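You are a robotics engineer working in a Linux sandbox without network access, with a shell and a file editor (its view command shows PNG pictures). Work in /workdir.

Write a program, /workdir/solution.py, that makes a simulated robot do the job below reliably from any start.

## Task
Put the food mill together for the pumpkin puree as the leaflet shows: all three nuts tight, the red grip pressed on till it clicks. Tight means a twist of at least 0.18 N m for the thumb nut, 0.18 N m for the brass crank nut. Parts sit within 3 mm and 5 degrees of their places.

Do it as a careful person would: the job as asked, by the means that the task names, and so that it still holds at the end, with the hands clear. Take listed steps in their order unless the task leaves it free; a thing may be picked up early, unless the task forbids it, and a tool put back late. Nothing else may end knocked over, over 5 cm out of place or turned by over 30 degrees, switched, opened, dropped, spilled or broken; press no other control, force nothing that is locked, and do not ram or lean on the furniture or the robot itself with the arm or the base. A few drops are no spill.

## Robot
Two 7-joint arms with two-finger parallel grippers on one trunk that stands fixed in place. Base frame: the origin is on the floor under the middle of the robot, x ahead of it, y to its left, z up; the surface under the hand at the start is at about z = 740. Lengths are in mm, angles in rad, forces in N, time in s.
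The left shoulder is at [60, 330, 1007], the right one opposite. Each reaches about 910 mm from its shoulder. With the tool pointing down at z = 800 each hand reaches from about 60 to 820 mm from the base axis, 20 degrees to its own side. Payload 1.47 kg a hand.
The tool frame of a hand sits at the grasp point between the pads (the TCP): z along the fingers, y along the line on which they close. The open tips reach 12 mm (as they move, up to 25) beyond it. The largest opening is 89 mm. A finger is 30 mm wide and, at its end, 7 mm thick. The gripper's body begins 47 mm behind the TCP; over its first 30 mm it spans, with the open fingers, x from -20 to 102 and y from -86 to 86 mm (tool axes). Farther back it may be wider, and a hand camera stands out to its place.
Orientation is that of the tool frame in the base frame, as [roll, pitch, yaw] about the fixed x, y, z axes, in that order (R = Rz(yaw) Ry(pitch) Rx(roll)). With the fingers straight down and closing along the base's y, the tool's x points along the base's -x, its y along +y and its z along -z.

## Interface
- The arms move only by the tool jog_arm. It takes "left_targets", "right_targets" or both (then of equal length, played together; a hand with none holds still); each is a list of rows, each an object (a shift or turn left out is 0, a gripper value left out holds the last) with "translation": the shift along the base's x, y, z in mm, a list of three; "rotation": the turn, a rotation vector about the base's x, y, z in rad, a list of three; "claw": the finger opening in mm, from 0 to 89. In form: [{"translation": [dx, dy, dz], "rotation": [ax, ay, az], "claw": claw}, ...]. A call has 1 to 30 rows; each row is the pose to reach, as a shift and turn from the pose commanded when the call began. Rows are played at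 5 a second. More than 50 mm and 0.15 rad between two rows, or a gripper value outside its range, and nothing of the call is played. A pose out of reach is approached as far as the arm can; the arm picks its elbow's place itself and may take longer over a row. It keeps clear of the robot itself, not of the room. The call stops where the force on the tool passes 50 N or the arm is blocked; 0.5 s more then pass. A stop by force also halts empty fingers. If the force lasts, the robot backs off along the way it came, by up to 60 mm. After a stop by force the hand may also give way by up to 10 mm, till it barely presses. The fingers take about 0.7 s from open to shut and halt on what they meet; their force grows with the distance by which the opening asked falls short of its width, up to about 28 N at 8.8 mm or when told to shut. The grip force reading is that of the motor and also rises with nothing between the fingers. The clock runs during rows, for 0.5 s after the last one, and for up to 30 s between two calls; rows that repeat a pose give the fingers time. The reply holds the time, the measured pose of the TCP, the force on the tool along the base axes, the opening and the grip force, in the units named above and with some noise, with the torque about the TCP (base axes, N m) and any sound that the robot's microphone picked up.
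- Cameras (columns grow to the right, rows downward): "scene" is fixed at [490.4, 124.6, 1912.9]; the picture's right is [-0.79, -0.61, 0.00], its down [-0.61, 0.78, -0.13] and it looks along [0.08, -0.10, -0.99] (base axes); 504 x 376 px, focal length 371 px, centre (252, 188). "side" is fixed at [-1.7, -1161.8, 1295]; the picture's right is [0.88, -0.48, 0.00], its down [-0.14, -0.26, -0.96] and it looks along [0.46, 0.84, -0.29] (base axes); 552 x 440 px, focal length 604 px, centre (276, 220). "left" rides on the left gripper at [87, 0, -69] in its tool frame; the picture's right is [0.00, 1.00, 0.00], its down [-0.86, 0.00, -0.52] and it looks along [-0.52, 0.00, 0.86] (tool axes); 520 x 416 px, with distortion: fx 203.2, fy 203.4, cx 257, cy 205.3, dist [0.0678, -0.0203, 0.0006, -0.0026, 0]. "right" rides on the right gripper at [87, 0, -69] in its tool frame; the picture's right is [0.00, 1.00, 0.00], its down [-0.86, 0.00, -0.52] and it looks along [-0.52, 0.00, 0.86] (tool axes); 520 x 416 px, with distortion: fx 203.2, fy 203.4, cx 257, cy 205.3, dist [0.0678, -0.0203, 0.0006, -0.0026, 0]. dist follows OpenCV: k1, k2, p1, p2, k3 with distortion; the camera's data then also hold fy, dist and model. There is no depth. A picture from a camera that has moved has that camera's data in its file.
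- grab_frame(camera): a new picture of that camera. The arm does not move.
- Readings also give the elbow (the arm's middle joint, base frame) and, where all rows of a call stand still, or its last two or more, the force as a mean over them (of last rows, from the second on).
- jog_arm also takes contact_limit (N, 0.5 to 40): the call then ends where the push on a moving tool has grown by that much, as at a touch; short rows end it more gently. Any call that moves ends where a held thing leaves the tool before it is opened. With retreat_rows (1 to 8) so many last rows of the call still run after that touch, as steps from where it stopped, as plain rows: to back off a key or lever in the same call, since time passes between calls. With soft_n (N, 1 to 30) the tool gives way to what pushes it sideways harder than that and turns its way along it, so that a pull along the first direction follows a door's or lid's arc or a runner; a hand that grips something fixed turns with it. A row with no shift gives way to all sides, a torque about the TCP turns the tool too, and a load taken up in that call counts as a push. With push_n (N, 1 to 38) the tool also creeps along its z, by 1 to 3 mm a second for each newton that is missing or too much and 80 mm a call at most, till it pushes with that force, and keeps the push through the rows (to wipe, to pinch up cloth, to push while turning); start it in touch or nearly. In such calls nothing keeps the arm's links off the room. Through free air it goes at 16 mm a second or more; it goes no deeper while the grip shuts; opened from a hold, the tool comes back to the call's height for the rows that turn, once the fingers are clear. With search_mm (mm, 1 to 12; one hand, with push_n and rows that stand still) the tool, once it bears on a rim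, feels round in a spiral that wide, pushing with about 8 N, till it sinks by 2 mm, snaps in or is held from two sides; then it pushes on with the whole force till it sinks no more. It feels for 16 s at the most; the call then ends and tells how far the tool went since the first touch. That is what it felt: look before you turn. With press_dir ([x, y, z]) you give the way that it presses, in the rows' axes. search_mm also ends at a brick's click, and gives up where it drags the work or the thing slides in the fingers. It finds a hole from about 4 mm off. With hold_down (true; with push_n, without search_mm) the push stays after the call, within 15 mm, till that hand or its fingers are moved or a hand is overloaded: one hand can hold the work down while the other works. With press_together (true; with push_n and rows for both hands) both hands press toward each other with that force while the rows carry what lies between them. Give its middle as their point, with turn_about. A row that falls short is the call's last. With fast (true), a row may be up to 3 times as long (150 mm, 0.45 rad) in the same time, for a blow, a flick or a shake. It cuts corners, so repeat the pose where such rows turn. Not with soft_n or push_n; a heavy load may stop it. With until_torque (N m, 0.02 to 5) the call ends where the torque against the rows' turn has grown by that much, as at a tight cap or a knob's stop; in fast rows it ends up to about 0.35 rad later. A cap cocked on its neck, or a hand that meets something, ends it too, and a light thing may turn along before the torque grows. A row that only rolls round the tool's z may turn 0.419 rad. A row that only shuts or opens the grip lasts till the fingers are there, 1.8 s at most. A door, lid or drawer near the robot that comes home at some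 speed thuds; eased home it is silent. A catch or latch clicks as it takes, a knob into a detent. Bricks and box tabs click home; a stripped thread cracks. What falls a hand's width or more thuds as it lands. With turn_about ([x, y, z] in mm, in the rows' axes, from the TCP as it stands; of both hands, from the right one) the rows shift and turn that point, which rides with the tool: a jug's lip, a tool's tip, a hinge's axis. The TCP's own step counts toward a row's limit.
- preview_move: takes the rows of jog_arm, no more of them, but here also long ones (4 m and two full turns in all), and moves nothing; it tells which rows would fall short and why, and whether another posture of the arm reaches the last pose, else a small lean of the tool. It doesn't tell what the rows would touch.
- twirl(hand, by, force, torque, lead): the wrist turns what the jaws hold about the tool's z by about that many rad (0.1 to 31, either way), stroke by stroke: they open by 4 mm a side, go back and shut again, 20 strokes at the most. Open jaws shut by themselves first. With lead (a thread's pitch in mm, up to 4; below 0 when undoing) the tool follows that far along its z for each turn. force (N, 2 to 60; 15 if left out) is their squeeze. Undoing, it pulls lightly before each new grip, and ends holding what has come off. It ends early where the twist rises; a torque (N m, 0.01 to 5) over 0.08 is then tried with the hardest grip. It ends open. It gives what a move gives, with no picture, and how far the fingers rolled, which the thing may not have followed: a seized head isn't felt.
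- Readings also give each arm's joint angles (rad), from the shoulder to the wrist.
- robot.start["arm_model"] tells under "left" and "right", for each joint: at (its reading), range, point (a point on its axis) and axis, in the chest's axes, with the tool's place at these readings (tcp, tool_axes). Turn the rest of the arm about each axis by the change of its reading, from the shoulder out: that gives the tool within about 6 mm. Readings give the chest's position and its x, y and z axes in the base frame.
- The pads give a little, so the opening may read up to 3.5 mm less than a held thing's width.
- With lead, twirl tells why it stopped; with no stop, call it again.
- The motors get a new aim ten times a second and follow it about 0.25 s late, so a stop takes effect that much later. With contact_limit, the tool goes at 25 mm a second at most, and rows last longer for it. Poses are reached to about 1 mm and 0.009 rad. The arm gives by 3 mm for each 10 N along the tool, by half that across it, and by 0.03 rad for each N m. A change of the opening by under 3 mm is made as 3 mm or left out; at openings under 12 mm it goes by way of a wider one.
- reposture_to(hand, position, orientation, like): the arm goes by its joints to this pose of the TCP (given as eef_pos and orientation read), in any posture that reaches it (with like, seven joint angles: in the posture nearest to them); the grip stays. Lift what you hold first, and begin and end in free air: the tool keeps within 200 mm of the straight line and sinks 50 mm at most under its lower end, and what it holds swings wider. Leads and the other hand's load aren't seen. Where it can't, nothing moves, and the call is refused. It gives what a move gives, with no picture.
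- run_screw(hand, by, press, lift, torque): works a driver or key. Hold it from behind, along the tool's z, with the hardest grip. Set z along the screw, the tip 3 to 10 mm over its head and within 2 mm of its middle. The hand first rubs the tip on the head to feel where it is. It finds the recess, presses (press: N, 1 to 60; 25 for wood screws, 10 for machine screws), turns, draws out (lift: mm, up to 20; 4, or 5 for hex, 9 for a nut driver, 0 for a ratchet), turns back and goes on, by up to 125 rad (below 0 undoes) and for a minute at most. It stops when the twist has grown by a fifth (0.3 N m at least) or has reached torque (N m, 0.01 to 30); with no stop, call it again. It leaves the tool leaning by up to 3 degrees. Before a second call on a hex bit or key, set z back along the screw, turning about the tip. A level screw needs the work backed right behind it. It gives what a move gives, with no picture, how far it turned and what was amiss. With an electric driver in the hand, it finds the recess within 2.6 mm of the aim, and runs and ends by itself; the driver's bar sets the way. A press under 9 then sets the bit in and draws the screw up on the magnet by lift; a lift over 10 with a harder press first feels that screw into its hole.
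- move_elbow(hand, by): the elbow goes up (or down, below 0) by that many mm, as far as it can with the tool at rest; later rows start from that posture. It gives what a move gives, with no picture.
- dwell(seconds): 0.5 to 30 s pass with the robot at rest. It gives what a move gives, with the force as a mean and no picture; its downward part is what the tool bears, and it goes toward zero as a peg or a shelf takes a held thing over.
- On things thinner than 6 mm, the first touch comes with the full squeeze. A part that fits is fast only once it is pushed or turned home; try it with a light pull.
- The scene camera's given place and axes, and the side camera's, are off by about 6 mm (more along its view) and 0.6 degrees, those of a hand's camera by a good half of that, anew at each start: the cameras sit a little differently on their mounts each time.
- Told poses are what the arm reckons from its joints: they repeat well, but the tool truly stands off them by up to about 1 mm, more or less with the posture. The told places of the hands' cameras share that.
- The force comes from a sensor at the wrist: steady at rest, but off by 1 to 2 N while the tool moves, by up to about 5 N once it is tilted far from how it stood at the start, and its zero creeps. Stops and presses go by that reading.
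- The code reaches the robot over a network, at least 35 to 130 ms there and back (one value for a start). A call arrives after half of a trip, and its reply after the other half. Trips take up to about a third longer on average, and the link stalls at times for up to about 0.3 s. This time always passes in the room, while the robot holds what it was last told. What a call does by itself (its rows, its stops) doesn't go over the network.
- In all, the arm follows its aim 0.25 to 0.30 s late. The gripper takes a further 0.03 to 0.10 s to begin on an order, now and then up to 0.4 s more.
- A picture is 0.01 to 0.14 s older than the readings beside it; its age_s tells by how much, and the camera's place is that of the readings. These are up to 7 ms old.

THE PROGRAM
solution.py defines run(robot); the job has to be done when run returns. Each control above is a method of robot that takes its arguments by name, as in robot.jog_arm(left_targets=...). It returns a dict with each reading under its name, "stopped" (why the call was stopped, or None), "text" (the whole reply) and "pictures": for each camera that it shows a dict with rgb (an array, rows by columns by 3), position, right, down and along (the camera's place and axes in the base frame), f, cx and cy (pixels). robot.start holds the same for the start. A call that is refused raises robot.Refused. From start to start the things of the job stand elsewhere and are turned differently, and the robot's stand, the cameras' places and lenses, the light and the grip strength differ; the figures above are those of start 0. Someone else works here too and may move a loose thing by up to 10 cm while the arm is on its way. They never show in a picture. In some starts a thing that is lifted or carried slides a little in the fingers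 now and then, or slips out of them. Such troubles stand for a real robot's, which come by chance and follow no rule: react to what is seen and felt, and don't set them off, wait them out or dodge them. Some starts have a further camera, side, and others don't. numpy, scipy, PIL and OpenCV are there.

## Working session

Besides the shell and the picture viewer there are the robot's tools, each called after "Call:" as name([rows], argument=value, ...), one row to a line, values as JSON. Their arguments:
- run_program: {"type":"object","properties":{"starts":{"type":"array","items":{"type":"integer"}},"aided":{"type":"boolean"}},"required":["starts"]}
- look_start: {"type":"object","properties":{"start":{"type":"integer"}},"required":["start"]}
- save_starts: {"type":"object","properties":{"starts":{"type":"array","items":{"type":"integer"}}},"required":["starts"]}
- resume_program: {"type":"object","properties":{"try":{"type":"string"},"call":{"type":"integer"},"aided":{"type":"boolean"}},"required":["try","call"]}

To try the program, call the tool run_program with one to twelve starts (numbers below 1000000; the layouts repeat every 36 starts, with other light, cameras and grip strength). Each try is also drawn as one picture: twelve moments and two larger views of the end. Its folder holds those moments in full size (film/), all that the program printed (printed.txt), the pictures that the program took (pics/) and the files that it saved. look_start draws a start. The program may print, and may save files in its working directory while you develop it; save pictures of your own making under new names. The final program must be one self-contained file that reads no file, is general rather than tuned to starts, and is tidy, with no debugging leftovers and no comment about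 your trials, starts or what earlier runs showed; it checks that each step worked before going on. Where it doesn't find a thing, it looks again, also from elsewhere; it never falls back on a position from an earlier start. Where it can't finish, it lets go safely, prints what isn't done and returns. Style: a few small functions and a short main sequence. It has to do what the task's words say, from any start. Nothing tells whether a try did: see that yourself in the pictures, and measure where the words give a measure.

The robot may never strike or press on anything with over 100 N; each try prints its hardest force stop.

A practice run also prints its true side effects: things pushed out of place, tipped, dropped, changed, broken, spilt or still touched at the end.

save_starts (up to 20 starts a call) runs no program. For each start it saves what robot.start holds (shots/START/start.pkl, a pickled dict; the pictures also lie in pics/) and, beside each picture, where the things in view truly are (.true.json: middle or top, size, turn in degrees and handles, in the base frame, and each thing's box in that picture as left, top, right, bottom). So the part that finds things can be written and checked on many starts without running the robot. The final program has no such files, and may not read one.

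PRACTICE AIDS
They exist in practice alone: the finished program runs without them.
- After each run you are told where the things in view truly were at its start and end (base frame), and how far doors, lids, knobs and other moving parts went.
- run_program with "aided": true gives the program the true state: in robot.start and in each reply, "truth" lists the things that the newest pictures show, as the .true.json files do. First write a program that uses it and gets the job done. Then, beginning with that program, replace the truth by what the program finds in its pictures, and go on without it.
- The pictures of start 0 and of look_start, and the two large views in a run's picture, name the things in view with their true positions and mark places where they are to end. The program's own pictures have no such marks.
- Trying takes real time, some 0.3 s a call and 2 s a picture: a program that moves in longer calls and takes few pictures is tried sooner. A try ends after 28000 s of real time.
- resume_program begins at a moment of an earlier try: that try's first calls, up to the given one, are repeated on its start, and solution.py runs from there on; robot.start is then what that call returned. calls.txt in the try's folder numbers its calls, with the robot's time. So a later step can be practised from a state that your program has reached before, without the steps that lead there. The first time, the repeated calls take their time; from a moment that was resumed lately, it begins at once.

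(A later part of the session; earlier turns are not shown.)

```bash
cd /workdir; cat src/40_arm.py src/50_plan.py
```

```text
# ---------------------------------------------------------------- arms

REACH = 646             # from the shoulder to the wrist joint
GIVE = 0.5              # how far the tool gives way for each newton


def hand_pose(place, yaw, lean=0.0):
    """The tool at place, with its camera toward yaw and its fingers leaning that way from straight down."""
    return shift(*place) @ turn(z=yaw) @ turn(y=-lean) @ DOWN


@lru_cache
def hand_points(gap):
    """Points on the pads, and points on the rest of the hand."""
    skins = [block.skin(step) for block, step in zip(hand_shape(gap), (8, 8, 11, 11, 14, 14, 14, 14, 20, 25))]
    return np.vstack(skins[:2]), np.vstack(skins[2:])


def known(*but):
    return [thing for thing in THINGS if thing.pose is not None and thing not in but]


class Ground:
    """A map of the heights of things, and of further points, widened by each of three margins."""
    MARGINS = 2, 6, 14

    def __init__(self, things, points=np.zeros((1, 3))):
        points = np.vstack([points, *[apply(thing.pose, thing.points) for thing in things]])
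        heights = np.zeros((700, 1000), np.float32)
        np.maximum.at(heights, self.cells(points), points[:, 2])
        self.maps = [cv2.dilate(heights, cv2.getStructuringElement(cv2.MORPH_ELLIPSE, (m + 1, m + 1))) + m / 2
                     for m in self.MARGINS]

    @staticmethod
    def cells(points):
        return (np.clip(points[..., 0] / 2 + 0.5, 0, 699).astype(int),
                np.clip(points[..., 1] / 2 + 500.5, 0, 999).astype(int))

    def overlaps(self, points):
        """For each margin, how far the points would have to rise to be clear."""
        cells = self.cells(points)
        return [(heights[cells] - points[..., 2]).max(-1) for heights in self.maps]


class Arm:
    """An arm with its hand and camera.

    load is the part in its fingers, held that part's pose in the tool, and origin the pose that it was taken from.
    """

    def __init__(self, robot, side):
        self.robot, self.side = robot, side
        self.model = {name: np.array(value) for name, value in robot.start['arm_model'][side].items()}
        self.chest = shift(*robot.start['chest position'])
        self.shoulder = apply(self.chest, self.model['point'][0])
        self.roll_sense = -np.sign(self.model['axis'][6] @ self.model['tool_axes'][2])
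        self.home = hand_pose((310, self.shoulder[1], 1060), 0)
        self.wall = abs(self.shoulder[1]) + 150     # the y that it keeps short of; at first no more than it needs
        self.camera_error = np.eye(4)
        self.load = self.held = self.origin = self.other = None
        self.steadying = False
        self.read(robot.start)
        self.rest = self.wrench

    def read(self, reply):
        def reading(name):
            return np.array(reply[f'{self.side}_{name}'])
        self.pose = shift(*reading('eef_pos'))
        self.pose[:3, :3] = Rotation.from_euler('xyz', reading('orientation')).as_matrix()
        self.gap, self.joints = float(reading('finger_gap')), reading('joint angles')
        self.wrench, self.text = np.r_[reading('wrist_force'), reading('torque')], reply['text']
        if self.load:
            self.load.pose = self.pose @ self.held
            if self.gap < HOLDS[self.load].width - 5:
                part, self.load.pose, self.load = self.load, None, None
                raise Failed(f'the {part.name} slipped out of the fingers')

    @property
    def strain(self):
        """The force and torque on the tool, beyond what it last read in free air."""
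        return self.wrench - self.rest

    def look(self):
        return View(self.robot.grab_frame(camera=self.side)['pictures'][self.side], self)

    def forward(self, joints):
        """The tool's pose and the elbow's place at these joint angles."""
        model, links = self.model, [self.chest]
        for point, axis, change in zip(model['point'], model['axis'], joints - model['at']):
            links.append(links[-1] @ about(point, turn(*axis * change)))
        tool = shift(*model['tcp'])
        tool[:3, :3] = model['tool_axes'].T
        return links[-1] @ tool, apply(links[4], model['point'][3])

    def posture(self, pose):
        """Joint angles for a tool pose, with the elbow up and away from the wall."""
        def misses(joints):
            tool, elbow = self.forward(joints)
            return np.r_[(tool - pose)[:3, 3], 300 * rotation_vector(tool @ inv(pose)),
                         3 * joints[2], joints[4], 0.1 * max(elbow[1] + 175 - self.wall, 0)]
        outward = self.outward(pose)
        roll = np.clip(wrap(twist(pose @ DOWN) - outward), -3, 3)
        start = outward * self.model['axis'][0, 2], 0.1, 0, 2, 0, 1.2 - tilt(pose @ DOWN), self.roll_sense * roll
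        return least_squares(misses, start, bounds=self.model['range'].T, ftol=1e-4).x

    def wrist(self, poses):
        """Where the wrist joint is with the tool at these poses."""
        along = poses[..., :3, 2]
        behind = poses[..., :3, 3] - 247 * along
        inward = self.shoulder - behind
        return behind + 76 * unit(inward - along * (inward * along).sum(-1, keepdims=True))

    def stretch(self, poses):
        return norm(self.wrist(poses) - self.shoulder, axis=-1)

    def room(self, poses, body):
        """How far the wrist, and points that ride with the tool, keep off the wall."""
        return self.wall - np.maximum(apply(poses, body)[..., 1].max(-1), self.wrist(poses)[..., 1] + 100)

    def outward(self, poses):
        return heading(poses[..., :3, 3] - self.shoulder)

    def coordinates(self, pose, roll=0.0):
        """Place, lean and yaw of a tool pose, with the yaw counted as the wrist would roll to it."""
        near = self.outward(pose) + roll
        yaw = near + wrap(twist(pose @ DOWN) - near)
        return np.r_[pose[:3, 3], rotation_vector(pose @ DOWN @ turn(z=-yaw))[:2], yaw]

    def way_to(self, target, step=45):
        """Poses from here to the target, a row apart."""
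        a, b = self.coordinates(self.pose, self.roll_sense * self.joints[6]), self.coordinates(target)
        count = 1 + int(max(norm((b - a)[:3]) / step, (norm((b - a)[3:5]) + abs(b - a)[5]) / 0.14))
        return [shift(*c[:3]) @ turn(*c[3:5]) @ turn(z=c[5]) @ DOWN for c in np.linspace(a, b, count + 1)[1:]]

    def play(self, poses, claws=None, **options):
        """Plays tool poses as rows, with one finger opening or one for each; tells why it stopped, if it did."""
        claws = np.broadcast_to(claws, len(poses))
        for first in range(0, len(poses), 30):
            rows = [{'translation': (pose - self.pose)[:3, 3].tolist(),
                     'rotation': rotation_vector(pose @ inv(self.pose)).tolist(),
                     **({} if claw is None else {'claw': float(claw)})}
                    for pose, claw in zip(poses[first:first + 30], claws[first:])]
            try:
                reply = self.robot.jog_arm(**{f'{self.side}_targets': rows}, **options)
            except self.robot.Refused as reason:
                raise Failed(f'a move of the {self.side} hand was refused ({reason})')
            self.read(reply)
            if reply['stopped']:
                return reply['stopped']

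    def follow(self, poses, claw=None):
        """Moves through free air."""
        self.confirm(poses[-1], self.play([*poses, poses[-1]], claw))

    def confirm(self, target, stopped):
        miss = inv(target) @ self.pose
        if norm(miss[:3, 3]) > 4 or norm(rotation_vector(miss)) > 0.04:
            raise Failed(f'the {self.side} hand fell short ({stopped or "out of reach"})')
        self.rest = self.wrench

    def feel(self, target):
        """Moves slowly toward the target; tells whether it touched something on the way."""
        step = 2 if norm((target - self.pose)[:3, 3]) < 25 else 3.5
        return bool(self.play([*self.way_to(target, step), target], contact_limit=4))

    def rise(self, height):
        self.follow(self.way_to(shift(z=height) @ self.pose, 15))

    def travel(self, target, claw=None):
        """Moves up, over all things and down to the target, once the other arm has made room."""
        if target is not self.home and not self.other.steadying:
            self.other.park()
        load = [apply(self.held, self.load.points[::5])] if self.load else []
        body = np.vstack([*hand_points(20), *hand_points(round(max(self.gap, 20))), *load])
        ground = Ground(known(self.load), apply(self.other.pose, hand_points(89)[1]))

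        def lack(poses):
            points = apply(poses, body)
            return np.maximum(ground.overlaps(points)[-1], TABLE + 70 - points[..., 2].min(1))

        way = np.array([self.pose, *self.way_to(target)])
        heights = way[:, 2, 3] + np.maximum(lack(way) + 25, 0)
        for index, pose in enumerate(way):
            pose[2, 3] = min(heights[:index + 3].max(), heights[max(index - 2, 0):].max())
            while self.stretch(pose) > REACH + 2:
                pose[:2, 3] += 2 * unit(self.shoulder[:2] - pose[:2, 3])
            if 0 < index < len(way) - 1:
                pose[1, 3] -= max(20 - self.room(pose, body), 0)
        if norm(way[0] - self.pose) > 3:
            self.follow(self.way_to(way[0]))
        self.swing(way[1:], lambda poses: np.maximum(lack(poses) + 10, 12 - self.room(poses, body)))
        if norm((target - self.pose)[:3, 3]) > 3 or abs((claw or self.gap) - self.gap) > 2:
            self.follow(self.way_to(target), claw)

    def swing(self, way, danger):
        """Goes by the joints to the end of the way; by stages, where it would stray into danger."""
        joints = self.posture(way[-1])
        dangers = danger(np.array([self.forward(between)[0] for between in np.linspace(self.joints, joints, 15)]))
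        if len(way) > 1 and dangers.max() > max(0, dangers[0], dangers[-1]) + 1:
            self.swing(way[:len(way) // 2], danger)
            self.swing(way[len(way) // 2:], danger)
            return
        try:
            reply = self.robot.reposture_to(hand=self.side, position=way[-1, :3, 3].tolist(), like=joints.tolist(),
                                            orientation=Rotation.from_matrix(way[-1, :3, :3]).as_euler('xyz').tolist())
        except self.robot.Refused:
            self.follow([pose for start, end in zip([self.pose, *way], way) for pose in bridge(start, end)])
        else:
            self.read(reply)
            self.confirm(way[-1], reply['stopped'])

    def park(self):
        if norm((self.pose - self.home)[:3, 3]) > 20:
            self.travel(self.home)

    def shut_on(self, width):
        """Shuts the fingers; tells whether they met something of that width."""
        self.play([self.pose] * 2, 0)
        return -4.5 < self.gap - width < 2.5

    def let_go(self, more=18):
        """Eases off the force on the tool, then opens the fingers by so much."""
        self.load, self.steadying, claw = None, False, min(self.gap + more, 89)
        eased = shift(*np.clip(GIVE * self.strain[:3], -5, (5, 5, 20))) @ self.pose
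        self.play([eased] * 4, [None, None, claw, claw])


def bridge(start, end):
    """The pose end, after as many others as it takes to cover the distance to it in rows."""
    back = (start - end)[:3, 3]
    count = 1 + int(norm(back) / 48)
    return [shift(*back * k / count) @ end for k in range(count - 1, -1, -1)]
# ---------------------------------------------------------------- planning

@dataclass
class Hold:
    """The ways to grip a part."""
    width: float
    zone: tuple                     # the stretch of its z that the pads are to bear on
    levels: tuple                   # how high over its bottom the fingers may end
    pitches: range                  # how far the fingers may lean off its z, in degrees
    spins: tuple = tuple(around(24))
    offsets: tuple = (0,)           # along its x
    twins: tuple = (np.eye(4),)     # the ways round that serve alike

    @property
    def opening(self):
        return round(self.width + 18)

    @property
    def spare(self):
        """How far short of a grasp the fingers may stop."""
        return np.clip(self.zone[1] - self.levels[0] - 4, 2.2, 7)

    def grasp(self, level, pitch, spin=0.0, offset=0.0):
        """A tool pose in the part's frame."""
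        hand = hand_pose((offset, 0, 0), spin, radians(pitch)) @ shift(z=9 - fingertip(self.width))
        return shift(z=level - self.lowest(hand, round(self.width))) @ hand

    @staticmethod
    def lowest(hand, gap):
        return min(apply(hand, pad.corners)[:, 2].min() for pad in hand_shape(gap)[:2])

    def grasps(self, pose, floor):
        """The grasps of the part at this pose that keep off the floor, and how poorly each of them bears."""
        for twin, level, pitch, spin, offset in product(self.twins, self.levels, self.pitches, self.spins, self.offsets):
            hand = pose @ twin @ self.grasp(level, pitch, spin, offset)
            up = UP - hand[:3, 1] * hand[2, 1]
            if hand[2, 2] > 0 or up[2] < 0.3:
                continue
            lowest = min(self.lowest(hand, gap) for gap in (round(self.width), self.opening))
            grasp = inv(pose) @ shift(*up / up[2] * max(floor + 0.8 - lowest, 0)) @ hand
            x, _, z = apply(inv(grasp) @ twin, np.linspace((offset, 0, self.zone[0]), (offset, 0, self.zone[1]), 20)).T
            bears = np.mean((abs(x) < 14) & (abs(fingertip(self.width) - 12.5 - z) < 12))
            poorly = max(1 - bears * max(np.ptp(self.zone) / 9, 1), 0)
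            if poorly < 0.6:
                yield grasp, 2 * poorly + 0.004 * abs(offset - self.offsets[0])


@dataclass
class Seat:
    """Where a part goes."""
    host: Thing
    x: float                        # along the host's x
    height: float                   # of its bottom over the table
    entry: float                    # how far above that it first meets the mill
    spins: tuple = tuple(around(24))
    travel: float = 0               # how far it goes down when it is fastened

    @property
    def home(self):
        return shift(z=-self.travel) @ self.pose

    @property
    def pose(self):
        x, y, _ = apply(self.host.pose, (self.x, 0, TABLE + self.height + self.entry - self.host.pose[2, 3]))
        return shift(x, y, TABLE + self.height) @ turn(z=twist(self.host.pose))


NUT_HOLD = Hold(25.2, (5, 15), (2.5, -1), range(-88, 89, 8))
PIN_HOLD = Hold(8, (12, 25), (13,), range(48, 81, 8), offsets=(PIN,))
HOLDS = {DISC: Hold(18, (5, 21), (10, 6), range(-24, 25, 8)),
         PADDLE: Hold(11.6, (62, 87), (62,), range(-24, 49, 8)),
         SLEEVE: Hold(22, (20, 47), (28, 18), range(-88, 89, 8), twins=(np.eye(4), shift(z=47) @ DOWN)),
         BAR: Hold(28, (0, 6), (0.8,), range(-15, 16, 5), (0, pi), (0, -20, 20, -40, 40)),
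         CRANK: Hold(24, (0, 10), (2,), range(-24, 25, 8), (0, pi), (30, 18, 42)),
         GRIP: Hold(27.6, (28, 38), (20,), range(-88, 89, 8)),
         **dict.fromkeys((*THUMB_NUTS, BRASS_NUT), NUT_HOLD)}
SEATS = {DISC: Seat(BOWL, 0, 33, 0),
         PADDLE: Seat(DISC, 0, 36.3, 18, (0,)),
         SLEEVE: Seat(PADDLE, 0, 66, 78),
         BAR: Seat(BOWL, 0, 113.4, 31, (0, pi)),
         THUMB_NUTS[0]: Seat(BOWL, STUD, 126.8, 5, travel=6.8),
         THUMB_NUTS[1]: Seat(BOWL, -STUD, 126.8, 5, travel=6.8),
         CRANK: Seat(PADDLE, 0, 123.5, 21, (0,)),
         BRASS_NUT: Seat(PADDLE, 0, 139, 5, travel=5.5),
         GRIP: Seat(CRANK, PIN, 135, 13.5, travel=1.5)}
APPROACH = shift(z=-55)
NOTCH = 0.133           # the turn between the poses of an arc


def effort(arm, poses, ground, gap, rise=0.0):
    """How awkward each tool pose is; infinite where it or the pose so much above is out of reach, or it hits something."""
    lean, outward = tilt(poses @ DOWN), arm.outward(poses)
    roll = abs(wrap(twist(poses @ DOWN) - outward))
    sideways = sin(lean) * sin(heading(poses[:, :3, 2]) - outward)
    stretch = np.maximum(arm.stretch(poses), arm.stretch(shift(z=rise) @ poses))
    cost = (0.3 * lean + 0.6 * lean ** 2 + 0.4 * sideways ** 2 + 0.03 * roll ** 2 + np.maximum(-poses[:, 2, 0], 0)
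            + 0.2 * stretch / REACH + 0.03 * np.maximum(stretch + 8 - REACH, 0)
            + np.maximum(-arm.wrist(poses)[:, 1] / arm.shoulder[1], 0))
    able = ((stretch < REACH) & (roll < 2.45) & (lean < 1.55) & (norm(arm.wrist(poses)[:, :2], axis=1) > 230)
            & (poses[:, 1, 3] / arm.shoulder[1] > -0.7))
    if able.any():
        pads, rest = (apply(poses[able], points) for points in hand_points(gap))
        wrist = (poses[able, :3, 3] - 247 * poses[able, :3, 2] - np.outer(45 + 76 * sin(lean[able]), UP))[:, None]
        rest = np.hstack([rest, wrist + [(x, y, 0) for x, y in product((-25, 0, 25), repeat=2)]])
        hits, close, near = (overlap > 0 for overlap in ground.overlaps(np.hstack([pads, rest])))
        low = rest[:, len(hand_points(gap)[1]) // 8:, 2].min(1) - TABLE
        room = np.minimum(low - 10, arm.room(poses[able], hand_points(gap)[1]))
        cost[able] += np.where(hits | (room < 8), np.inf, close + 0.3 * near + np.maximum(1 - room / 40, 0))
    return np.where(able, cost, np.inf)


def plan_carry(arms, part, goals, rise, sweep, avoid):
    """The cheapest way to take the part to one of the goals: its cost, the arm, the grasp and the goal.

    Grasps whose fingers close along one of the directions in avoid are shunned.
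    """
    hold, ground, best = HOLDS[part], Ground(known(part)), (np.inf,)
    floor = max(apply(part.pose, part.points)[:, 2].min(), TABLE)
    grasps, costs = map(np.array, zip(*hold.grasps(part.pose, floor)))
    hands, goals = part.pose @ grasps, np.concatenate([goals @ twin for twin in hold.twins])
    costs += sweep.clutter(apply(hands, hand_points(hold.opening)[0]), floor)
    costs += sum(2 * (hands[:, :3, 1] @ direction) ** 8 for direction in avoid)
    for arm in arms:
        picks = costs + np.maximum(*(effort(arm, hands @ back, ground, hold.opening, 40) for back in (np.eye(4), APPROACH)))
        for index in picks.argsort():
            if picks[index] >= best[0]:
                break
            totals = picks[index] + effort(arm, goals @ grasps[index], ground, hold.opening, rise)
            if totals.min() < best[0]:
                best = totals.min(), arm, grasps[index], goals[totals.argmin()]
    return best


def stopovers(part, tip, sweep):
    """Poses at this tip on a free spot of the table that both arms reach, from which the part is easy to mount."""
    ground, seat, goals = Ground(known(part)), SEATS[part], []
    spots = np.array([shift(x, y) for x, y in product(range(420, 561, 15), range(-180, 181, 15))])
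    room = np.array([(r * cos(a), r * sin(a), TABLE) for r in range(0, 50, 4) for a in around(48)])
    for toward in (-pi / 2, -pi / 4, 0, pi / 4, pi / 2) if tip else (twist(seat.pose),):
        attitude = turn(z=toward) @ turn(y=radians(tip))
        covered = apply(spots, np.vstack([room, apply(rest(part, attitude), part.points[::4])]) * (1, 1, 0) + TABLE * UP)
        costs = (10 * (ground.overlaps(covered)[-1] > 0) + sweep.clutter(covered, TABLE)
                 + norm(spots[:, :2, 3] - (470, 0), axis=1) / 1500)
        if costs.min() < 10:
            goals += [spots[costs.argmin()] @ rest(part, attitude @ turn(z=spin)) for spin in seat.spins]
    return np.array(goals).reshape(-1, 4, 4)


def turning_arc(arm, nut, ground):
    """The best run of free tool poses that grip the nut and go clockwise round it; and its worth."""
    base, best = shift(*SEATS[nut].home[:3, 3]), (0, None)
    for pitch in range(0, 33, 8):
        poses = np.array([base @ NUT_HOLD.grasp(3.5, pitch, arm.outward(base) + a) for a in np.arange(2.39, -2.4, -NOTCH)])
        blocked = effort(arm, poses, ground, NUT_HOLD.opening, 35) > 1.5
        for run in np.split(np.arange(len(poses)), np.flatnonzero(np.diff(blocked)) + 1):
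            worth = np.sqrt(len(run)) * (1.3 if pitch == 0 else 1 - pitch / 100)
            if not blocked[run[0]] and len(run) > 4 and worth > best[0]:
                best = worth, poses[run]
    return best


def plan_steadying(arms):
    """Which arm holds the crank by its pin, with which grasp, and the arc on which the other one turns the brass nut."""
    hands = np.array([CRANK.pose @ grasp for grasp, _ in PIN_HOLD.grasps(CRANK.pose, TABLE)])
    ground, best = Ground(known()), (-np.inf,)
    for arm in arms:
        costs = np.maximum(*(effort(arm, hands @ back, ground, 30, 40) for back in (np.eye(4), APPROACH)))
        for hand, cost in zip(hands[costs < 3], costs[costs < 3]):
            body = apply(hand, np.vstack([block.skin(5) for block in hand_shape(30)]))
            worth, arc = turning_arc(arm.other, BRASS_NUT, Ground(known(), body + (0, 0, 6)))
            if worth and min(worth, 5) - cost > best[0]:
                best = min(worth, 5) - cost, arm, inv(CRANK.pose) @ hand, arc
    return best[1:]
```

```bash
cd /workdir; cat src/60_look.py src/80_run.py src/90_debug.py
```

```text
# ---------------------------------------------------------------- looking round

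FLAT = (20, 20, 0.01, 1e-5, 1e-5, 0.3)
NUDGES = np.array([shift(x, y) @ turn(z=yaw / 50) for x, y, yaw in product(range(-18, 19, 2), range(-18, 19, 2), range(-8, 9))])
TURNS = np.array([turn(z=yaw) for yaw in around(240)])


def nearest(arms, place):
    return min(arms, key=lambda arm: norm(arm.shoulder - place))


def overview(arms, attempt=0):
    """Views of the whole table, from other places at each attempt."""
    views = []
    for arm in arms:
        for x, y in (400, 300), (670, 320), (680, 150), (480, 70):
            place = np.array([x + 25 * sin(2 * attempt), (y - 40 * sin(attempt) ** 2) * np.sign(arm.shoulder[1]), 1000])
            arm.travel(hand_pose(place, 0, 0.3 + x / 3000), 89)
            views.append(arm.look())
    return views


def close_views(arm, place, attempt=0):
    """Two views from above of what lies at this place."""
    views, height = [], max([930] + [thing.place[2] + 75 for thing in known() if thing.mounted])
    sides = place[:2] - (70, 0) + np.outer((-80, 80), (sin(attempt), cos(attempt)))
    for x, y in sorted(sides, key=lambda side: norm(side - arm.pose[:2, 3])):
        ahead = np.clip(x, 400, 750)
        arm.travel(hand_pose((ahead, min(y, arm.wall - 135), height), 0, np.clip(0.45 + (x - ahead) / 280, 0, 0.75)), 89)
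        views.append(arm.look())
    return views


def calibrate(arm):
    """Corrects the arm's camera, and the bowl's pose, by three views of the bowl."""
    toward = (BOWL.place - arm.shoulder)[:2]
    place, views, results = (*arm.shoulder[:2] + toward * min(1, 640 / norm(toward)), 965), [], []
    for roll in -1.7, 0, 1.7:
        arm.travel(hand_pose(place, heading(toward) + roll), 89)
        views.append(arm.look())
    for depth in range(-10, 11, 5):
        arm.camera_error = shift(z=depth)
        pose = fit(BOWL, BOWL.pose, views, slack=FLAT, reaches=(10, 8, 6, 5, 4, 3, 2, 2), calibrate=arm)
        results.append((match(BOWL, pose, views)[0], pose, arm.camera_error))
    share, BOWL.pose, arm.camera_error = max(results, key=lambda result: result[0])
    return share > 0.45


def find_wall(views):
    """The y of the wall on the left: its foot is a dark line all along the table."""
    x, y = np.meshgrid(np.arange(420, 950, 6), np.arange(400, 900, 3))
    dips, across = [], np.ones((21, 1))
    for view in views:
        pixels = view.project(np.dstack([x, y, 0 * x + TABLE]))
        light = np.log(sample(view.image.mean(2), pixels) + 15)
        seen = cv2.erode(sample(view.clear, pixels, cv2.INTER_NEAREST), across)
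        dips.append(np.ma.masked_where(seen == 0, cv2.morphologyEx(light, cv2.MORPH_BLACKHAT, across)))
    dips = np.ma.hstack(dips)
    darkness = np.ma.median(dips, axis=1).filled(0) * (dips.count(1) > 40)
    return y[darkness.argmax(), 0] if darkness.max() > 0.15 else None


def find_fixtures(arms):
    """Finds the wall, the bowl and the leaflets and corrects the cameras; gives the views of the table."""
    for attempt in range(3):
        views, BOWL.pose = overview(arms, attempt), None
        share, BOWL.pose = find(BOWL, Sweep(views, TABLE_AREA), [], 3, FLAT)
        if share and all(calibrate(arm) for arm in arms[::-1]):
            break
    else:
        raise Failed('the bowl was not found')
    wall = find_wall([view for view in views if view.eye[1] > 0])
    for arm in arms:
        arm.wall = wall or arm.wall
    for leaflet in LEAFLETS:
        share, pose = find(leaflet, Sweep(views, LEAFLET_AREA, known()), known(), 2, FLAT)
        leaflet.pose = pose if share > 0.35 else None
    return views


def find_parts(views, first=None, wrong=()):
    """Finds all loose parts anew, beginning with first, which is not at any of the wrong places."""
    loose = sorted((part for part in PARTS if not part.mounted), key=lambda part: part is not first)
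    sweep = Sweep(views, TABLE_AREA, known(*loose))
    for part in loose:
        part.pose = None
    for part in loose:
        share, pose = find(part, sweep, known(), 12 if part in (PADDLE, SLEEVE, first) else 5,
                           wrong=wrong if part is first else ())
        part.pose = pose if share > (0.05 if part is first else 0.2) else None


def stand_upright(part, views):
    """Sets the part's pose upright where the views agree with that about as well."""
    if tilt(part.pose) < 0.35:
        pose = shift(*part.place) @ turn(z=twist(part.pose)) @ shift(*-np.array(part.middle))
        pose = fit(part, pose, views, known(part), (5, 5, 5, 1e-4, 1e-4, 0.2))
        if match(part, pose, views, known(part))[0] > match(part, part.pose, views, known(part))[0] - 0.04:
            part.pose = pose


def locate(arms, part):
    """Finds a loose part from close by, searching the table again where it is not there; gives the close views."""
    wrong = []
    for attempt in range(5):
        if part.pose is None:
            find_parts(overview(arms, attempt + 1), part, wrong)
        if part.pose is not None:
            place, part.pose = part.place, None
            views = close_views(nearest(arms, place), place, attempt)
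            share, pose = find(part, Sweep(views, (place[:2] - 125, place[:2] + 125), known()), known())
            if share > 0.34 - 0.03 * attempt:
                part.pose = pose
                stand_upright(part, views)
                part.pose = on_table(part, part.pose)
                return views
            if share < 0.2:
                wrong.append(place)
    raise Failed(f'the {part.name} was not found')


def move_mill(pose):
    change = pose @ inv(BOWL.pose)
    for thing in [BOWL, *(part for part in PARTS if part.mounted)]:
        thing.pose = change @ thing.pose


def locate_mill(arms):
    """Finds the bowl again, in case it was moved; gives close views of it."""
    for attempt in range(4):
        views = close_views(nearest(arms, BOWL.place), BOWL.place, attempt)
        if refit_mill(views, 0.45 - 0.04 * attempt):
            return views
        share, pose = find(BOWL, Sweep(overview(arms, attempt), TABLE_AREA), [], 3, FLAT)
        if share > 0.2:
            move_mill(pose)
    raise Failed('the bowl was not found')


def refit_mill(views, least=0.3):
    """Updates the mill's pose, which may have been nudged; tells whether the views bear it out."""
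    others = [thing for thing in known(BOWL) if not thing.mounted]
    if match(BOWL, BOWL.pose, views, others)[1] < 100:
        return True
    starts = likeliest(BOWL, BOWL.pose, views, others, about(BOWL.pose[:3, 3], NUDGES), 3)
    share, pose = best_fit(BOWL, [BOWL.pose, *starts], views, others, (3, 3, 0.01, 1e-5, 1e-5, 0.03))
    if share > least:
        move_mill(pose)
    return share > least


def refit_part(part, views):
    """Updates the pose of a part in the mill, which may have turned, dipped or gone down; tells whether it shows there."""
    seat, dips = SEATS[part], (0, 0.1) if part is CRANK and not BRASS_NUT.done else (0,)
    starts = [part.pose] if part is PADDLE else [shift(z=-down) @ seat.pose for down in {0, seat.travel}]
    if part is CRANK or part is PADDLE and len(views) > 1:
        level = shift(*seat.pose[:3, 3]) @ turn(z=twist(part.pose))
        for dip in dips:
            starts += [level @ turn(y=dip), *likeliest(part, level @ turn(y=dip), views, (), about(level[:3, 3], TURNS), 3)]
    share, pose = best_fit(part, starts, views, known(part), (1, 1, 0.4 + seat.travel / 5, 0.01, 0.01, 0.02))
    if share < (0.35 if part is CRANK else 0.25):
        return False
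    if part is CRANK and GRIP.mounted:
        GRIP.pose = pose @ inv(part.pose) @ GRIP.pose
    part.pose = pose
    return True


def inspect(arm, *parts):
    """Takes a look to update the poses of the mill and of these parts in it."""
    view = arm.look()
    if not refit_mill([view]):
        raise Failed('the bowl is not where it was')
    for part in parts:
        if not refit_part(part, [view]):
            raise Failed(f'the {part.name} is not in its place')


def refit_load(arm, view):
    """Updates how the part lies in the fingers, where it may have slid or swung, and takes it out of the view."""
    part, pads, results = arm.load, arm.pose @ shift(z=15), []
    for index, (slide, swing) in enumerate([(0, 0), *product((0, 4, 8), (0, -0.2, 0.2))]):
        start = shift(z=-slide) @ pads @ turn(y=swing) @ inv(pads) @ part.pose
        slack = (2, 0.7, 1, 0.03, 0.1, 0.03) if index else (2, 0.7, 0.4, 0.015, 0.015, 0.03)
        pose = fit(part, start, [view], slack=slack, axes=arm.pose[:3, :3], reaches=(6, 5, 4, 3, 2, 2))
        results.append((match(part, pose, [view])[0] - 0.06 * bool(index), pose))
    part.pose = max(results, key=lambda result: result[0])[1]
    arm.held = inv(arm.pose) @ part.pose
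    view.blank(view.clear, part)
# ---------------------------------------------------------------- the job

STEPS = [(DISC, None), (PADDLE, None), (SLEEVE, None), (BAR, None), *[(nut, fasten_bar) for nut in THUMB_NUTS],
         (CRANK, None), (BRASS_NUT, fasten_crank), (GRIP, fasten_grip)]


def withdraw(arms):
    """Puts back what the hands carry, lets go of all else and takes them out of the way."""
    for arm in sorted(arms, key=lambda arm: arm.steadying):
        if arm.load:
            with suppress(Failed):
                set_down(arm, arm.origin)
        if arm.load:
            arm.feel(shift(z=TABLE - arm.pose[2, 3]) @ arm.pose)
        arm.let_go()
        arm.park()


def assemble(arms, part, fasten):
    """Mounts a part and fastens it, trying again after mishaps."""
    avoid = []
    for _ in range(8):
        try:
            if not part.mounted:
                carry(arms, part, avoid)
            if part.mounted and fasten:
                fasten(arms, part)
            part.done = part.mounted
            if part.done:
                return
        except Failed as trouble:
            print(f'Trying again: {trouble}.')
            withdraw(arms)
            views = locate_mill(arms)
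            if part.pose is None or part.pose[2, 3] > TABLE + 28:
                sits(part, views)
    raise Failed(f'the {part.name} could not be fitted')


def run(robot):
    arms = left, right = Arm(robot, 'left'), Arm(robot, 'right')
    left.other, right.other = right, left
    for thing in THINGS:
        thing.pose, thing.mounted, thing.done = None, False, False
    try:
        find_parts(find_fixtures(arms))
        for part, fasten in STEPS:
            assemble(arms, part, fasten)
        set_crank(arms, radians(2))
    except Failed as trouble:
        undone = ', '.join(part.name for part, _ in STEPS if not part.done)
        print(f'Not done: {undone or "the crank along the bar"} ({trouble}).')
    with suppress(Failed):
        withdraw(arms)


# ================================================================ debug appendix
import pickle, time, traceback
np.set_printoptions(precision=1, suppress=True, linewidth=250)
_MAXFAIL, _MAXWALL = 5, 4500
_LOG, _VIEWS, _S = open('log.txt', 'w'), open('views.pkl', 'wb'), dict(n=0, t=0, truth={}, t0=time.time(), depth=0)
_NM = {'bowl': 'food mill bowl', 'sieve disc': 'sieve disc', 'paddle': 'mill paddle', 'cross bar': 'cross bar', 'crank': 'mill crank', 'red grip': 'crank grip',
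       'brass nut': 'brass crank nut', 'first thumb nut': 'thumb nut', 'second thumb nut': 'thumb nut', 'sleeve': 'bearing sleeve', 'leaflet': 'leaflet'}
_CEN = {'bowl': (-25.5, 11, 66), 'sieve disc': (0, 0, 10.5), 'paddle': (0, 16, 54), 'cross bar': (0, 0, 3), 'crank': (33, 0, 12.5), 'red grip': (0, 0, 21), 'sleeve': (0, 0, 23.5), 'leaflet': (96, 0, 133)}


def _log(*a):
    print('%4d t%.0f w%.0f' % (_S['n'], _S['t'], time.time() - _S['t0']), ' ' * _S['depth'], *a, file=_LOG, flush=True)


def _desc(t, pose=None):
    pose = t.pose if pose is None else pose
    if pose is None:
        return t.name + ' None'
    c = apply(pose, _CEN.get(t.name, (0, 0, 7.5)))
    s = '%s %s y%.1f t%.1f' % (t.name, c, np.degrees(twist(pose)), np.degrees(tilt(pose)))
    T = _S['truth'].get(_NM[t.name])
    if T:
        x = min(T, key=lambda x: norm(c - x['centre']))
        s += ' ERR %s (y%d t%d)' % (c - x['centre'], x['yaw'], x['tilt'])
    return s


class _Proxy:
    def __init__(self, robot):
        self.r, self.start, self.Refused = robot, robot.start, robot.Refused

    def __getattr__(self, name):
        def call(**kw):
            try:
                o = getattr(self.r, name)(**kw)
            except self.Refused as e:
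                _log('REFUSED', name, str(e)[:300])
                raise
            _S['n'] += 1
            if time.time() - _S['t0'] > _MAXWALL:
                raise RuntimeError('dev guard: time')
            _S['t'] = o.get('time', _S['t'])
            if o.get('truth') and name == 'grab_frame':
                for k in {t['name'] for t in o['truth']}:
                    _S['truth'][k] = [t for t in o['truth'] if t['name'] == k]
            if name != 'grab_frame':
                h = 'left' if 'left_targets' in kw or kw.get('hand') == 'left' else 'right'
                extra = [l[:200] for l in o['text'].split('\n') if l and not l.startswith(('left_', 'right_', 'chest', 'time', 'stops so', 'left joints', 'right joints', 'truth'))]
                _log('.', h[0], len(kw.get(h + '_targets', [])) or name[:3], {k: v for k, v in kw.items() if 'targets' not in k and k not in ('press_dir', 'position', 'orientation', 'like', 'hand')} or '', np.array(o[h + '_eef_pos']), np.degrees(o[h + '_orientation']),
                     'F', o[h + '_wrist_force'], 'T', o[h + '_torque'], 'g', o[h + '_finger_gap'], 'q', np.array(o[h + '_joint angles']), 'Ey', o[h + '_elbow'][1], extra or '')
            return o
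        return call


_look = Arm.look


def _look2(arm):
    v = _look(arm)
    v.n = _S['n']
    p = dict(v.lens)
    p['rgb'] = cv2.imencode('.png', p['rgb'])[1]
    pickle.dump(dict(n=v.n, picture=p, side=arm.side, pose=arm.pose, gap=arm.gap, error=arm.camera_error, truth=dict(_S['truth']), load=arm.load and THINGS.index(arm.load),
                     poses=[t.pose for t in THINGS], mounted=[t.mounted for t in THINGS]), _VIEWS)
    _VIEWS.flush()
    _log('look', arm.side)
    return v


Arm.look = _look2


def _trace(name, after=None, before=None):
    f = globals()[name]

    def g(*a, **kw):
        if before:
            _log('>', name, before(*a, **kw))
        _S['depth'] += 1
        try:
            r = f(*a, **kw)
        except Failed as e:
            _log('FAILED in', name, e)
            if e is not _S.get('last'):
                _S['last'], _S['fails'] = e, _S.get('fails', 0) + 1
            if _S['fails'] >= _MAXFAIL or 'blocked' in str(e):
                raise RuntimeError('dev guard')
            raise
        finally:
            _S['depth'] -= 1
        if after:
            _log('=', name, after(r, *a, **kw))
        return r
    globals()[name] = g


_match = match


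def match(*a):
    _S['match'] = r = _match(*a)
    return r


def _plan(r, arms, part, *a):
    if len(r) < 2:
        return 'none'
    return '%.2f %s lean %.0f>%.0f yaw %.0f>%.0f goal %s' % (r[0], r[1].side, *[np.degrees(f(p @ r[2] @ DOWN)) for f in (tilt, twist) for p in (part.pose, r[3])], r[3][:3, 3])


_trace('find', lambda r, t, *a, **k: '%.2f %s' % (r[0], _desc(t, r[1]) if r[1] is not None else t.name))
_trace('calibrate', lambda r, arm: '%s %s %s %s' % (r, arm.camera_error[:3, 3], np.degrees(rotation_vector(arm.camera_error)), _desc(BOWL)))
_trace('find_wall', lambda r, v: r)
_trace('stand_upright', lambda r, t, v: _desc(t))
_bf = best_fit


def best_fit(*a):
    r = _bf(*a)
    _S['match'] = r[0], _S['match'][1]
    return r


_trace('refit_mill', lambda r, *a: '%s m%.2f/%d %s' % (r, *_S['match'], _desc(BOWL)))
_trace('refit_part', lambda r, t, *a: '%s m%.2f/%d %s' % (r, *_S['match'], _desc(t)))
_trace('refit_load', lambda r, arm, v: 'from %s moved %s %s %s' % (_S['held'][:3, 3], (arm.held - _S['held'])[:3, 3], np.degrees(rotation_vector(arm.held @ inv(_S['held']))), _desc(arm.load)))
_rl = refit_load


def refit_load(arm, view):
    _S['held'] = arm.held
    clear = view.clear.copy()
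    _rl(arm, view)
    clear, view.clear = view.clear, clear
    _log('  load match %.2f/%d' % _match(arm.load, arm.load.pose, [view]))
    view.clear = clear


_trace('plan_carry', _plan)
_trace('pick', lambda r, arm, part, *a: 'm%.2f gap %.1f %s' % (_S['match'][0], arm.gap, _desc(part)), lambda arm, part, *a: part.name)
_trace('insert', lambda r, *a: '', lambda *a: '')
_trace('set_down', None, lambda *a: '')
_trace('lower', lambda r, arm, h: '%s above %.1f' % (r, arm.pose[2, 3] - h[2, 3]))
_trace('sits', lambda r, t, v: '%s %s' % (r, t.name))
_trace('assemble', lambda r, arms, t, f: 'DONE ' + t.name, lambda arms, t, f: t.name)
_trace('screw', lambda r, arm, t, *a: '%s %s' % (r, t.name), lambda arm, t, arc, *a: '%s arc %d pitch %.0f' % (arm.side, len(arc), np.degrees(tilt(arc[0] @ DOWN))))
_trace('set_crank', lambda *a: 'SET', lambda *a: '')
_trace('carry')
_trace('gauge', lambda r, arm, t: _desc(arm.load, arm.pose @ arm.held))
_play, _strokes = Arm.play, strokes


def strokes(*a):
    _S['turned'] = 0
    try:
        return _strokes(*a)
    finally:
        _S['turned'] = None


def _play2(arm, *a, **k):
    before, shut = arm.pose, arm.gap < 30
    r = _play(arm, *a, **k)
    if _S.get('turned') is not None and shut and arm.gap < 30:
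        _S['turned'] -= rotation_vector(arm.pose @ inv(before))[2]
        tq = arm.strain[5] + np.cross(arm.pose[:3, 3] - pivot(arm.pose), arm.strain[:3])[2] / 1000
        if _S['turned'] > 36.5 or tq > 0.06 or arm.other.steadying and _S['turned'] % 6 < 0.85:
            arm.robot.grab_frame(camera=arm.side)
            T = _S['truth']
            if T:
                nut = min(T.get('thumb nut', []) + T.get('brass crank nut', []), key=lambda x: norm(x['centre'] - pivot(arm.pose)))
                _log('TQ %.2f tq %.2f gap %.1f z %.1f nut %d bowl %d %s paddle %d crank %d' % (_S['turned'], tq, arm.gap, pivot(arm.pose)[2], nut['yaw'], T['food mill bowl'][0]['yaw'], T['food mill bowl'][0]['centre'][:2], T['mill paddle'][0]['yaw'], T['mill crank'][0]['yaw']))
    return r


Arm.play = _play2
_trace('locate', None, lambda arms, t: t.name)
for _n in 'fasten_bar', 'fasten_crank', 'fasten_grip':
    _trace(_n, None, lambda *a: '')
STEPS = [(p, f and globals()[f.__name__]) for p, f in STEPS]
_RECHECK = True
if _RECHECK:
    STEPS.insert(6, STEPS[4])
_run = run


def run(robot):
    try:
        _run(_Proxy(robot))
    except Exception:
        _log(traceback.format_exc())
        print('CRASH', traceback.format_exc()[-300:])
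    _log('END')
```

```bash
cd /workdir; cat src/70_steps.py
```

```text
# ---------------------------------------------------------------- putting parts in place

def pick(arm, part, grasp, views, avoid):
    """Takes the part up. Where the fingers land on something, the way that they close is added to avoid."""
    hold, others = HOLDS[part], known(part)
    arm.travel(part.pose @ grasp @ APPROACH, hold.opening)
    view, lean = arm.look(), 0.1 if tilt(part.pose) > 0.02 else 1e-4
    pose = fit(part, part.pose, [view, *views], others, (3, 3, 2, lean, lean, 0.1))
    if match(part, pose, [view], others)[0] < 0.2:
        raise Failed(f'the {part.name} is not where it was')
    part.pose = pose = on_table(part, pose)
    touched = arm.feel(pose @ grasp)
    if norm((arm.pose - pose @ grasp)[:3, 3]) > hold.spare + 2 * (not touched):
        avoid.append(arm.pose[:3, 1])
        raise Failed(f'the fingers do not get round the {part.name}')
    if touched:
        arm.play([shift(z=1) @ arm.pose])
    if not arm.shut_on(hold.width):
        raise Failed(f'the fingers missed the {part.name}')
    arm.load, arm.held, arm.origin = part, inv(arm.pose) @ pose, pose


def set_down(arm, goal):
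    """Puts the held part on the table."""
    arm.travel(shift(z=25) @ goal @ inv(arm.held))
    refit_load(arm, arm.look())
    arm.feel(shift(z=-20) @ goal @ inv(arm.held))
    arm.let_go()


def line_up(arm, spin):
    """Looks at the held part and the mill; gives the tool pose at which the part is on its seat."""
    view, seat = arm.look(), SEATS[arm.load]
    refit_load(arm, view)
    if not refit_mill([view]):
        raise Failed('the bowl is not where it was')
    if seat.host is not BOWL:
        refit_part(seat.host, [view])
    return seat.pose @ spin @ inv(arm.held)


def gauge(arm, target):
    """Sets the held nut off centre on the tip of its thread, to learn how high it sits in the fingers."""
    tip = shift(*4.4 * target[:3, 1] + SEATS[arm.load].entry * UP) @ target
    arm.follow(arm.way_to(shift(z=6) @ tip))
    if arm.feel(shift(z=-6) @ tip):
        arm.held = inv(arm.pose) @ shift(z=tip[2, 3] - arm.pose[2, 3]) @ arm.load.pose
    arm.play(arm.way_to(shift(z=10) @ arm.pose))


def jiggles(part):
    """Runs of small motions, in the frame of the part's seat, that help it over a rim.

    Wiping finds a stud or pin. The loose shaft would only go along with that, so parts are rocked onto it.
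    """
    swing, roll = 0.04 * (part is CRANK), {SLEEVE: 0.12, BAR: 0.18}.get(part)
    wipes = [[shift(r * cos(a), r * sin(a)) @ turn(z=swing * r) for a in (way, way + pi / 2)
              for r in reach * np.array([1, 2, 1, 0, -1, -2, -1, 0]) / 2]
             for way, reach in zip(radians((0, 45, 22, 67, 11, 56)), (2.5, 2.5, 4, 4, 4, 4))]
    if not roll:
        return wipes
    rocks = [[shift(slide * on) @ turn(x=side * roll * share) for on, share in zip((1, 1, 1, 1, 1, 0), (0, 0.5, 1, 1, 0.5, 0))]
             for slide in (0, 2.5, -2.5, 4, -4) for side in (1, -1)]
    return rocks[:6] + wipes[:2] + rocks[2:]


def lower(arm, target):
    """Feels down till the tool bears at the target's height, jiggling on each rim that it meets; tells whether it does."""
    mouth, height, rim = inv(target) @ SEATS[arm.load].pose, target[2, 3], np.inf
    for jiggle in [*jiggles(arm.load), None]:
        if height + 1.8 < arm.pose[2, 3] < rim - 1.2:
            arm.feel(shift(z=height - 7 - arm.pose[2, 3]) @ arm.pose)
            rim = arm.pose[2, 3]
        if arm.pose[2, 3] < height + 1.8 or not jiggle:
            return height - 6 < arm.pose[2, 3] < height + 1.8
        arm.play(arm.pose @ mouth @ jiggle @ inv(mouth), push_n=4, press_dir=[0, 0, -1])


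def insert(arm, goal):
    """Lowers the held part onto its seat and lets go."""
    part = arm.load
    seat = SEATS[part]
    spin, hover = inv(seat.pose) @ goal, shift(z=seat.entry + 6)
    arm.travel(shift(z=max(seat.entry + 25, 125 - seat.height)) @ goal @ inv(arm.held))
    for _ in range(3):
        target = line_up(arm, spin)
        if HOLDS[part] is NUT_HOLD:
            gauge(arm, target)
        else:
            arm.feel(hover @ target)
        target = line_up(arm, spin)
        arm.follow(arm.way_to(hover @ target))
        if lower(arm, target):
            arm.let_go()
            return
        arm.play(arm.way_to(shift(z=target[2, 3] + seat.entry + 20 - arm.pose[2, 3]) @ arm.pose, 10))
    raise Failed(f'the {part.name} does not go onto its seat')


def sits(part, views):
    """Whether the views show the part on its seat; if so, it is taken to be there."""
    before, seat = part.pose, SEATS[part]
    part.pose, part.mounted = seat.pose, True
    part.mounted = refit_mill(views) and refit_part(part, views)
    if not part.mounted:
        part.pose = before
    elif part is BAR:
        part.pose = seat.pose
    return part.mounted


def carry(arms, part, avoid):
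    """Takes the part to its seat, or to a stopover where it can't get there as it lies."""
    if part is CRANK:
        refit_part(PADDLE, locate_mill(arms))
    seat, views = SEATS[part], locate(arms, part)
    sweep = Sweep(views, (part.place[:2] - 90, part.place[:2] + 90), known())
    goals = np.array([seat.pose @ turn(z=spin) for spin in seat.spins])
    plan, direct = plan_carry(arms, part, goals, seat.entry + 25, sweep, avoid), True
    if plan[0] > 4:
        middle = Sweep(close_views(nearest(arms, part.place), np.array([470, 0, 0])), ((300, -330), (690, 330)), known())
        for tip in part.tips[-1:] if part is GRIP else (0, part.tips[-1]):
            other = plan_carry(arms, part, stopovers(part, tip, middle), 40, sweep, avoid)
            if other[0] + 1 < plan[0]:
                plan, direct = other, False
    if plan[0] == np.inf:
        raise Failed(f'the {part.name} lies where no hand can take it')
    _, arm, grasp, goal = plan
    pick(arm, part, grasp, views, avoid)
    (insert if direct else set_down)(arm, goal)
    arm.rise(45)
    if direct and not sits(part, [arm.look()]):
        raise Failed(f'the {part.name} is not seen on its seat')


# ---------------------------------------------------------------- fastening

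TIGHT, AMPLE = 0.18, 0.3        # the torque in N m that a nut has to stand, and that at which the hand stops


def pivot(pose):
    """The point between the fingertips through which the axis of a gripped nut runs."""
    return apply(pose, (0, 0, fingertip(NUT_HOLD.width) - 9))


def strokes(arm, arc, push):
    """Turns the nut between the fingers till it is tight, in short steps once it bears; tells whether it got tight.

    While the nut runs free the hand gives way sideways, lest it drag the mill.
    """
    stride, last = 3 if tilt(arc[0] @ DOWN) < 0.01 else 1, len(arc) - 1
    at, peak, most = len(arc) // 2, 0, 55
    while most > 0 and peak < AMPLE:
        back = shift(*(pivot(arm.pose) - pivot(arc[0]))[:2]) @ arc
        arm.follow([*back[at:0:-stride], back[0]])
        if not arm.shut_on(NUT_HOLD.width):
            raise Failed('the nut is not between the fingers')
        at = 0
        while at < last and most > 0 and peak < AMPLE:
            free, high = peak < 0.09, pivot(arm.pose)[2] > pivot(arc[0])[2] - 1
            count = min(6 if free and most > 20 else 3, last - at)
            eased = pivot(arm.pose) + GIVE * (arm.strain[:3] * (free, free, 1) - push * high * UP)
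            step = shift(*eased - pivot(arc[0])) @ arc[at:at + count + 1]
            if arm.play([*step[:-1:stride], step[-1]]):
                raise Failed('the hand was stopped while it turned a nut')
            peak = max(peak, arm.strain[5] + np.cross(arm.pose[:3, 3] - pivot(arm.pose), arm.strain[:3])[2] / 1000)
            at, most = at + count, min(most - count * NOTCH, np.inf if peak < 0.09 else 3.5)
        arm.let_go(12)
    return peak >= TIGHT


def screw(arm, nut, arc, push):
    """Brings the fingers round the nut and turns it along the arc till it is down and tight."""
    middle = len(arc) // 2
    arm.travel(shift(z=35) @ arc[middle], NUT_HOLD.opening)
    inspect(arm, nut)
    arc = shift(*(nut.pose[:3, 3] - pivot(arc[0]))[:2]) @ arc
    if arm.feel(arc[middle]):
        raise Failed(f'the fingers do not get round the {nut.name}')
    tight = strokes(arm, arc, push)
    arm.rise(35)
    arm.follow(arm.way_to(shift(z=35) @ arc[middle]))
    inspect(arm, nut)
    if not tight or nut.pose[2, 3] > SEATS[nut].pose[2, 3] - 2:
        raise Failed(f'the {nut.name} did not get tight')


def fasten_bar(arms, nut):
    """Tightens a thumb nut with the arm that has more room round it."""
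    ground = Ground(known(nut))
    (worth, arc), arm = max(((turning_arc(arm, nut, ground), arm) for arm in arms), key=lambda plan: plan[0][0])
    if not worth:
        raise Failed(f'no hand can turn the {nut.name}')
    screw(arm, nut, arc, 3)


def fasten_crank(arms, nut):
    """Tightens the brass nut while the other hand holds the crank by its pin."""
    set_crank(arms, 0.15)
    plan = plan_steadying(arms)
    if not plan:
        raise Failed('no hand can hold the crank')
    helper, grasp, arc = plan
    helper.travel(CRANK.pose @ grasp @ APPROACH, 30)
    inspect(helper, CRANK)
    if helper.feel(CRANK.pose @ grasp) or not helper.shut_on(PIN_HOLD.width):
        raise Failed('the fingers missed the crank')
    helper.steadying = True
    screw(helper.other, nut, arc, 12)
    helper.other.park()
    helper.let_go()
    helper.follow(helper.way_to(helper.pose @ APPROACH, 15))


def set_crank(arms, tolerance):
    """Turns the crank, and the paddle with it, till it lies along the bar."""
    for _ in range(7):
        views = locate_mill(arms)
        if not refit_part(CRANK, views):
            raise Failed('the crank is not in its place')
        off = wrap(twist(BOWL.pose) - twist(CRANK.pose))
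        if abs(off) < tolerance:
            return
        swing = np.array([shift(*CRANK.pose[:3, 3]) @ turn(z=twist(CRANK.pose) + a) @ inv(CRANK.pose)
                          for a in spread(0, np.clip(off, -1.2, 1.2), 0.06)])
        sweep = Sweep(views, (CRANK.place[:2] - 90, CRANK.place[:2] + 90), known())
        plan = plan_carry(arms, CRANK, swing[-1:] @ CRANK.pose, 40, sweep, [])
        if plan[0] == np.inf:
            raise Failed('no hand can turn the crank')
        _, arm, grasp, _ = plan
        arm.travel(CRANK.pose @ grasp @ APPROACH, HOLDS[CRANK].opening)
        if arm.feel(CRANK.pose @ grasp) or not arm.shut_on(HOLDS[CRANK].width):
            raise Failed('the fingers missed the crank')
        arm.play(shift(*GIVE * arm.strain[:3]) @ swing @ arm.pose)
        arm.let_go()
        arm.rise(45)
    raise Failed('the crank does not stay along the bar')


def fasten_grip(arms, grip):
    """Presses the grip on with shut fingers, harder and harder till it clicks."""
    top = shift(*apply(grip.pose, (0, 0, 42)))
    hands = np.array([top @ hand_pose((0, 0, 0), yaw, lean) @ shift(z=-fingertip(0))
                      for yaw, lean in product(around(24), radians((0, 8, 16)))])
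    costs = np.array([effort(arm, hands, Ground(known(grip)), 0, 20) for arm in arms])
    which, index = np.unravel_index(costs.argmin(), costs.shape)
    arm, hand = arms[which], inv(top) @ hands[index]
    arm.travel(shift(z=30) @ top @ hand, 0)
    inspect(arm, CRANK, grip)
    top = shift(*apply(grip.pose, (0, 0, 42)))
    arm.follow(arm.way_to(shift(z=8) @ top @ hand))
    if not arm.feel(shift(z=-8) @ top @ hand):
        raise Failed(f'the fingers missed the {grip.name}')
    for force in range(12, 37, 4):
        arm.play([arm.pose] * 8, push_n=force, press_dir=[0, 0, -1])
        clicked = re.search('heard:.*(snap|click)', arm.text)
        if clicked:
            break
    arm.play(arm.way_to(shift(z=GIVE * force + 25) @ arm.pose, 4))
    if not clicked:
        raise Failed(f'the {grip.name} did not click')
```

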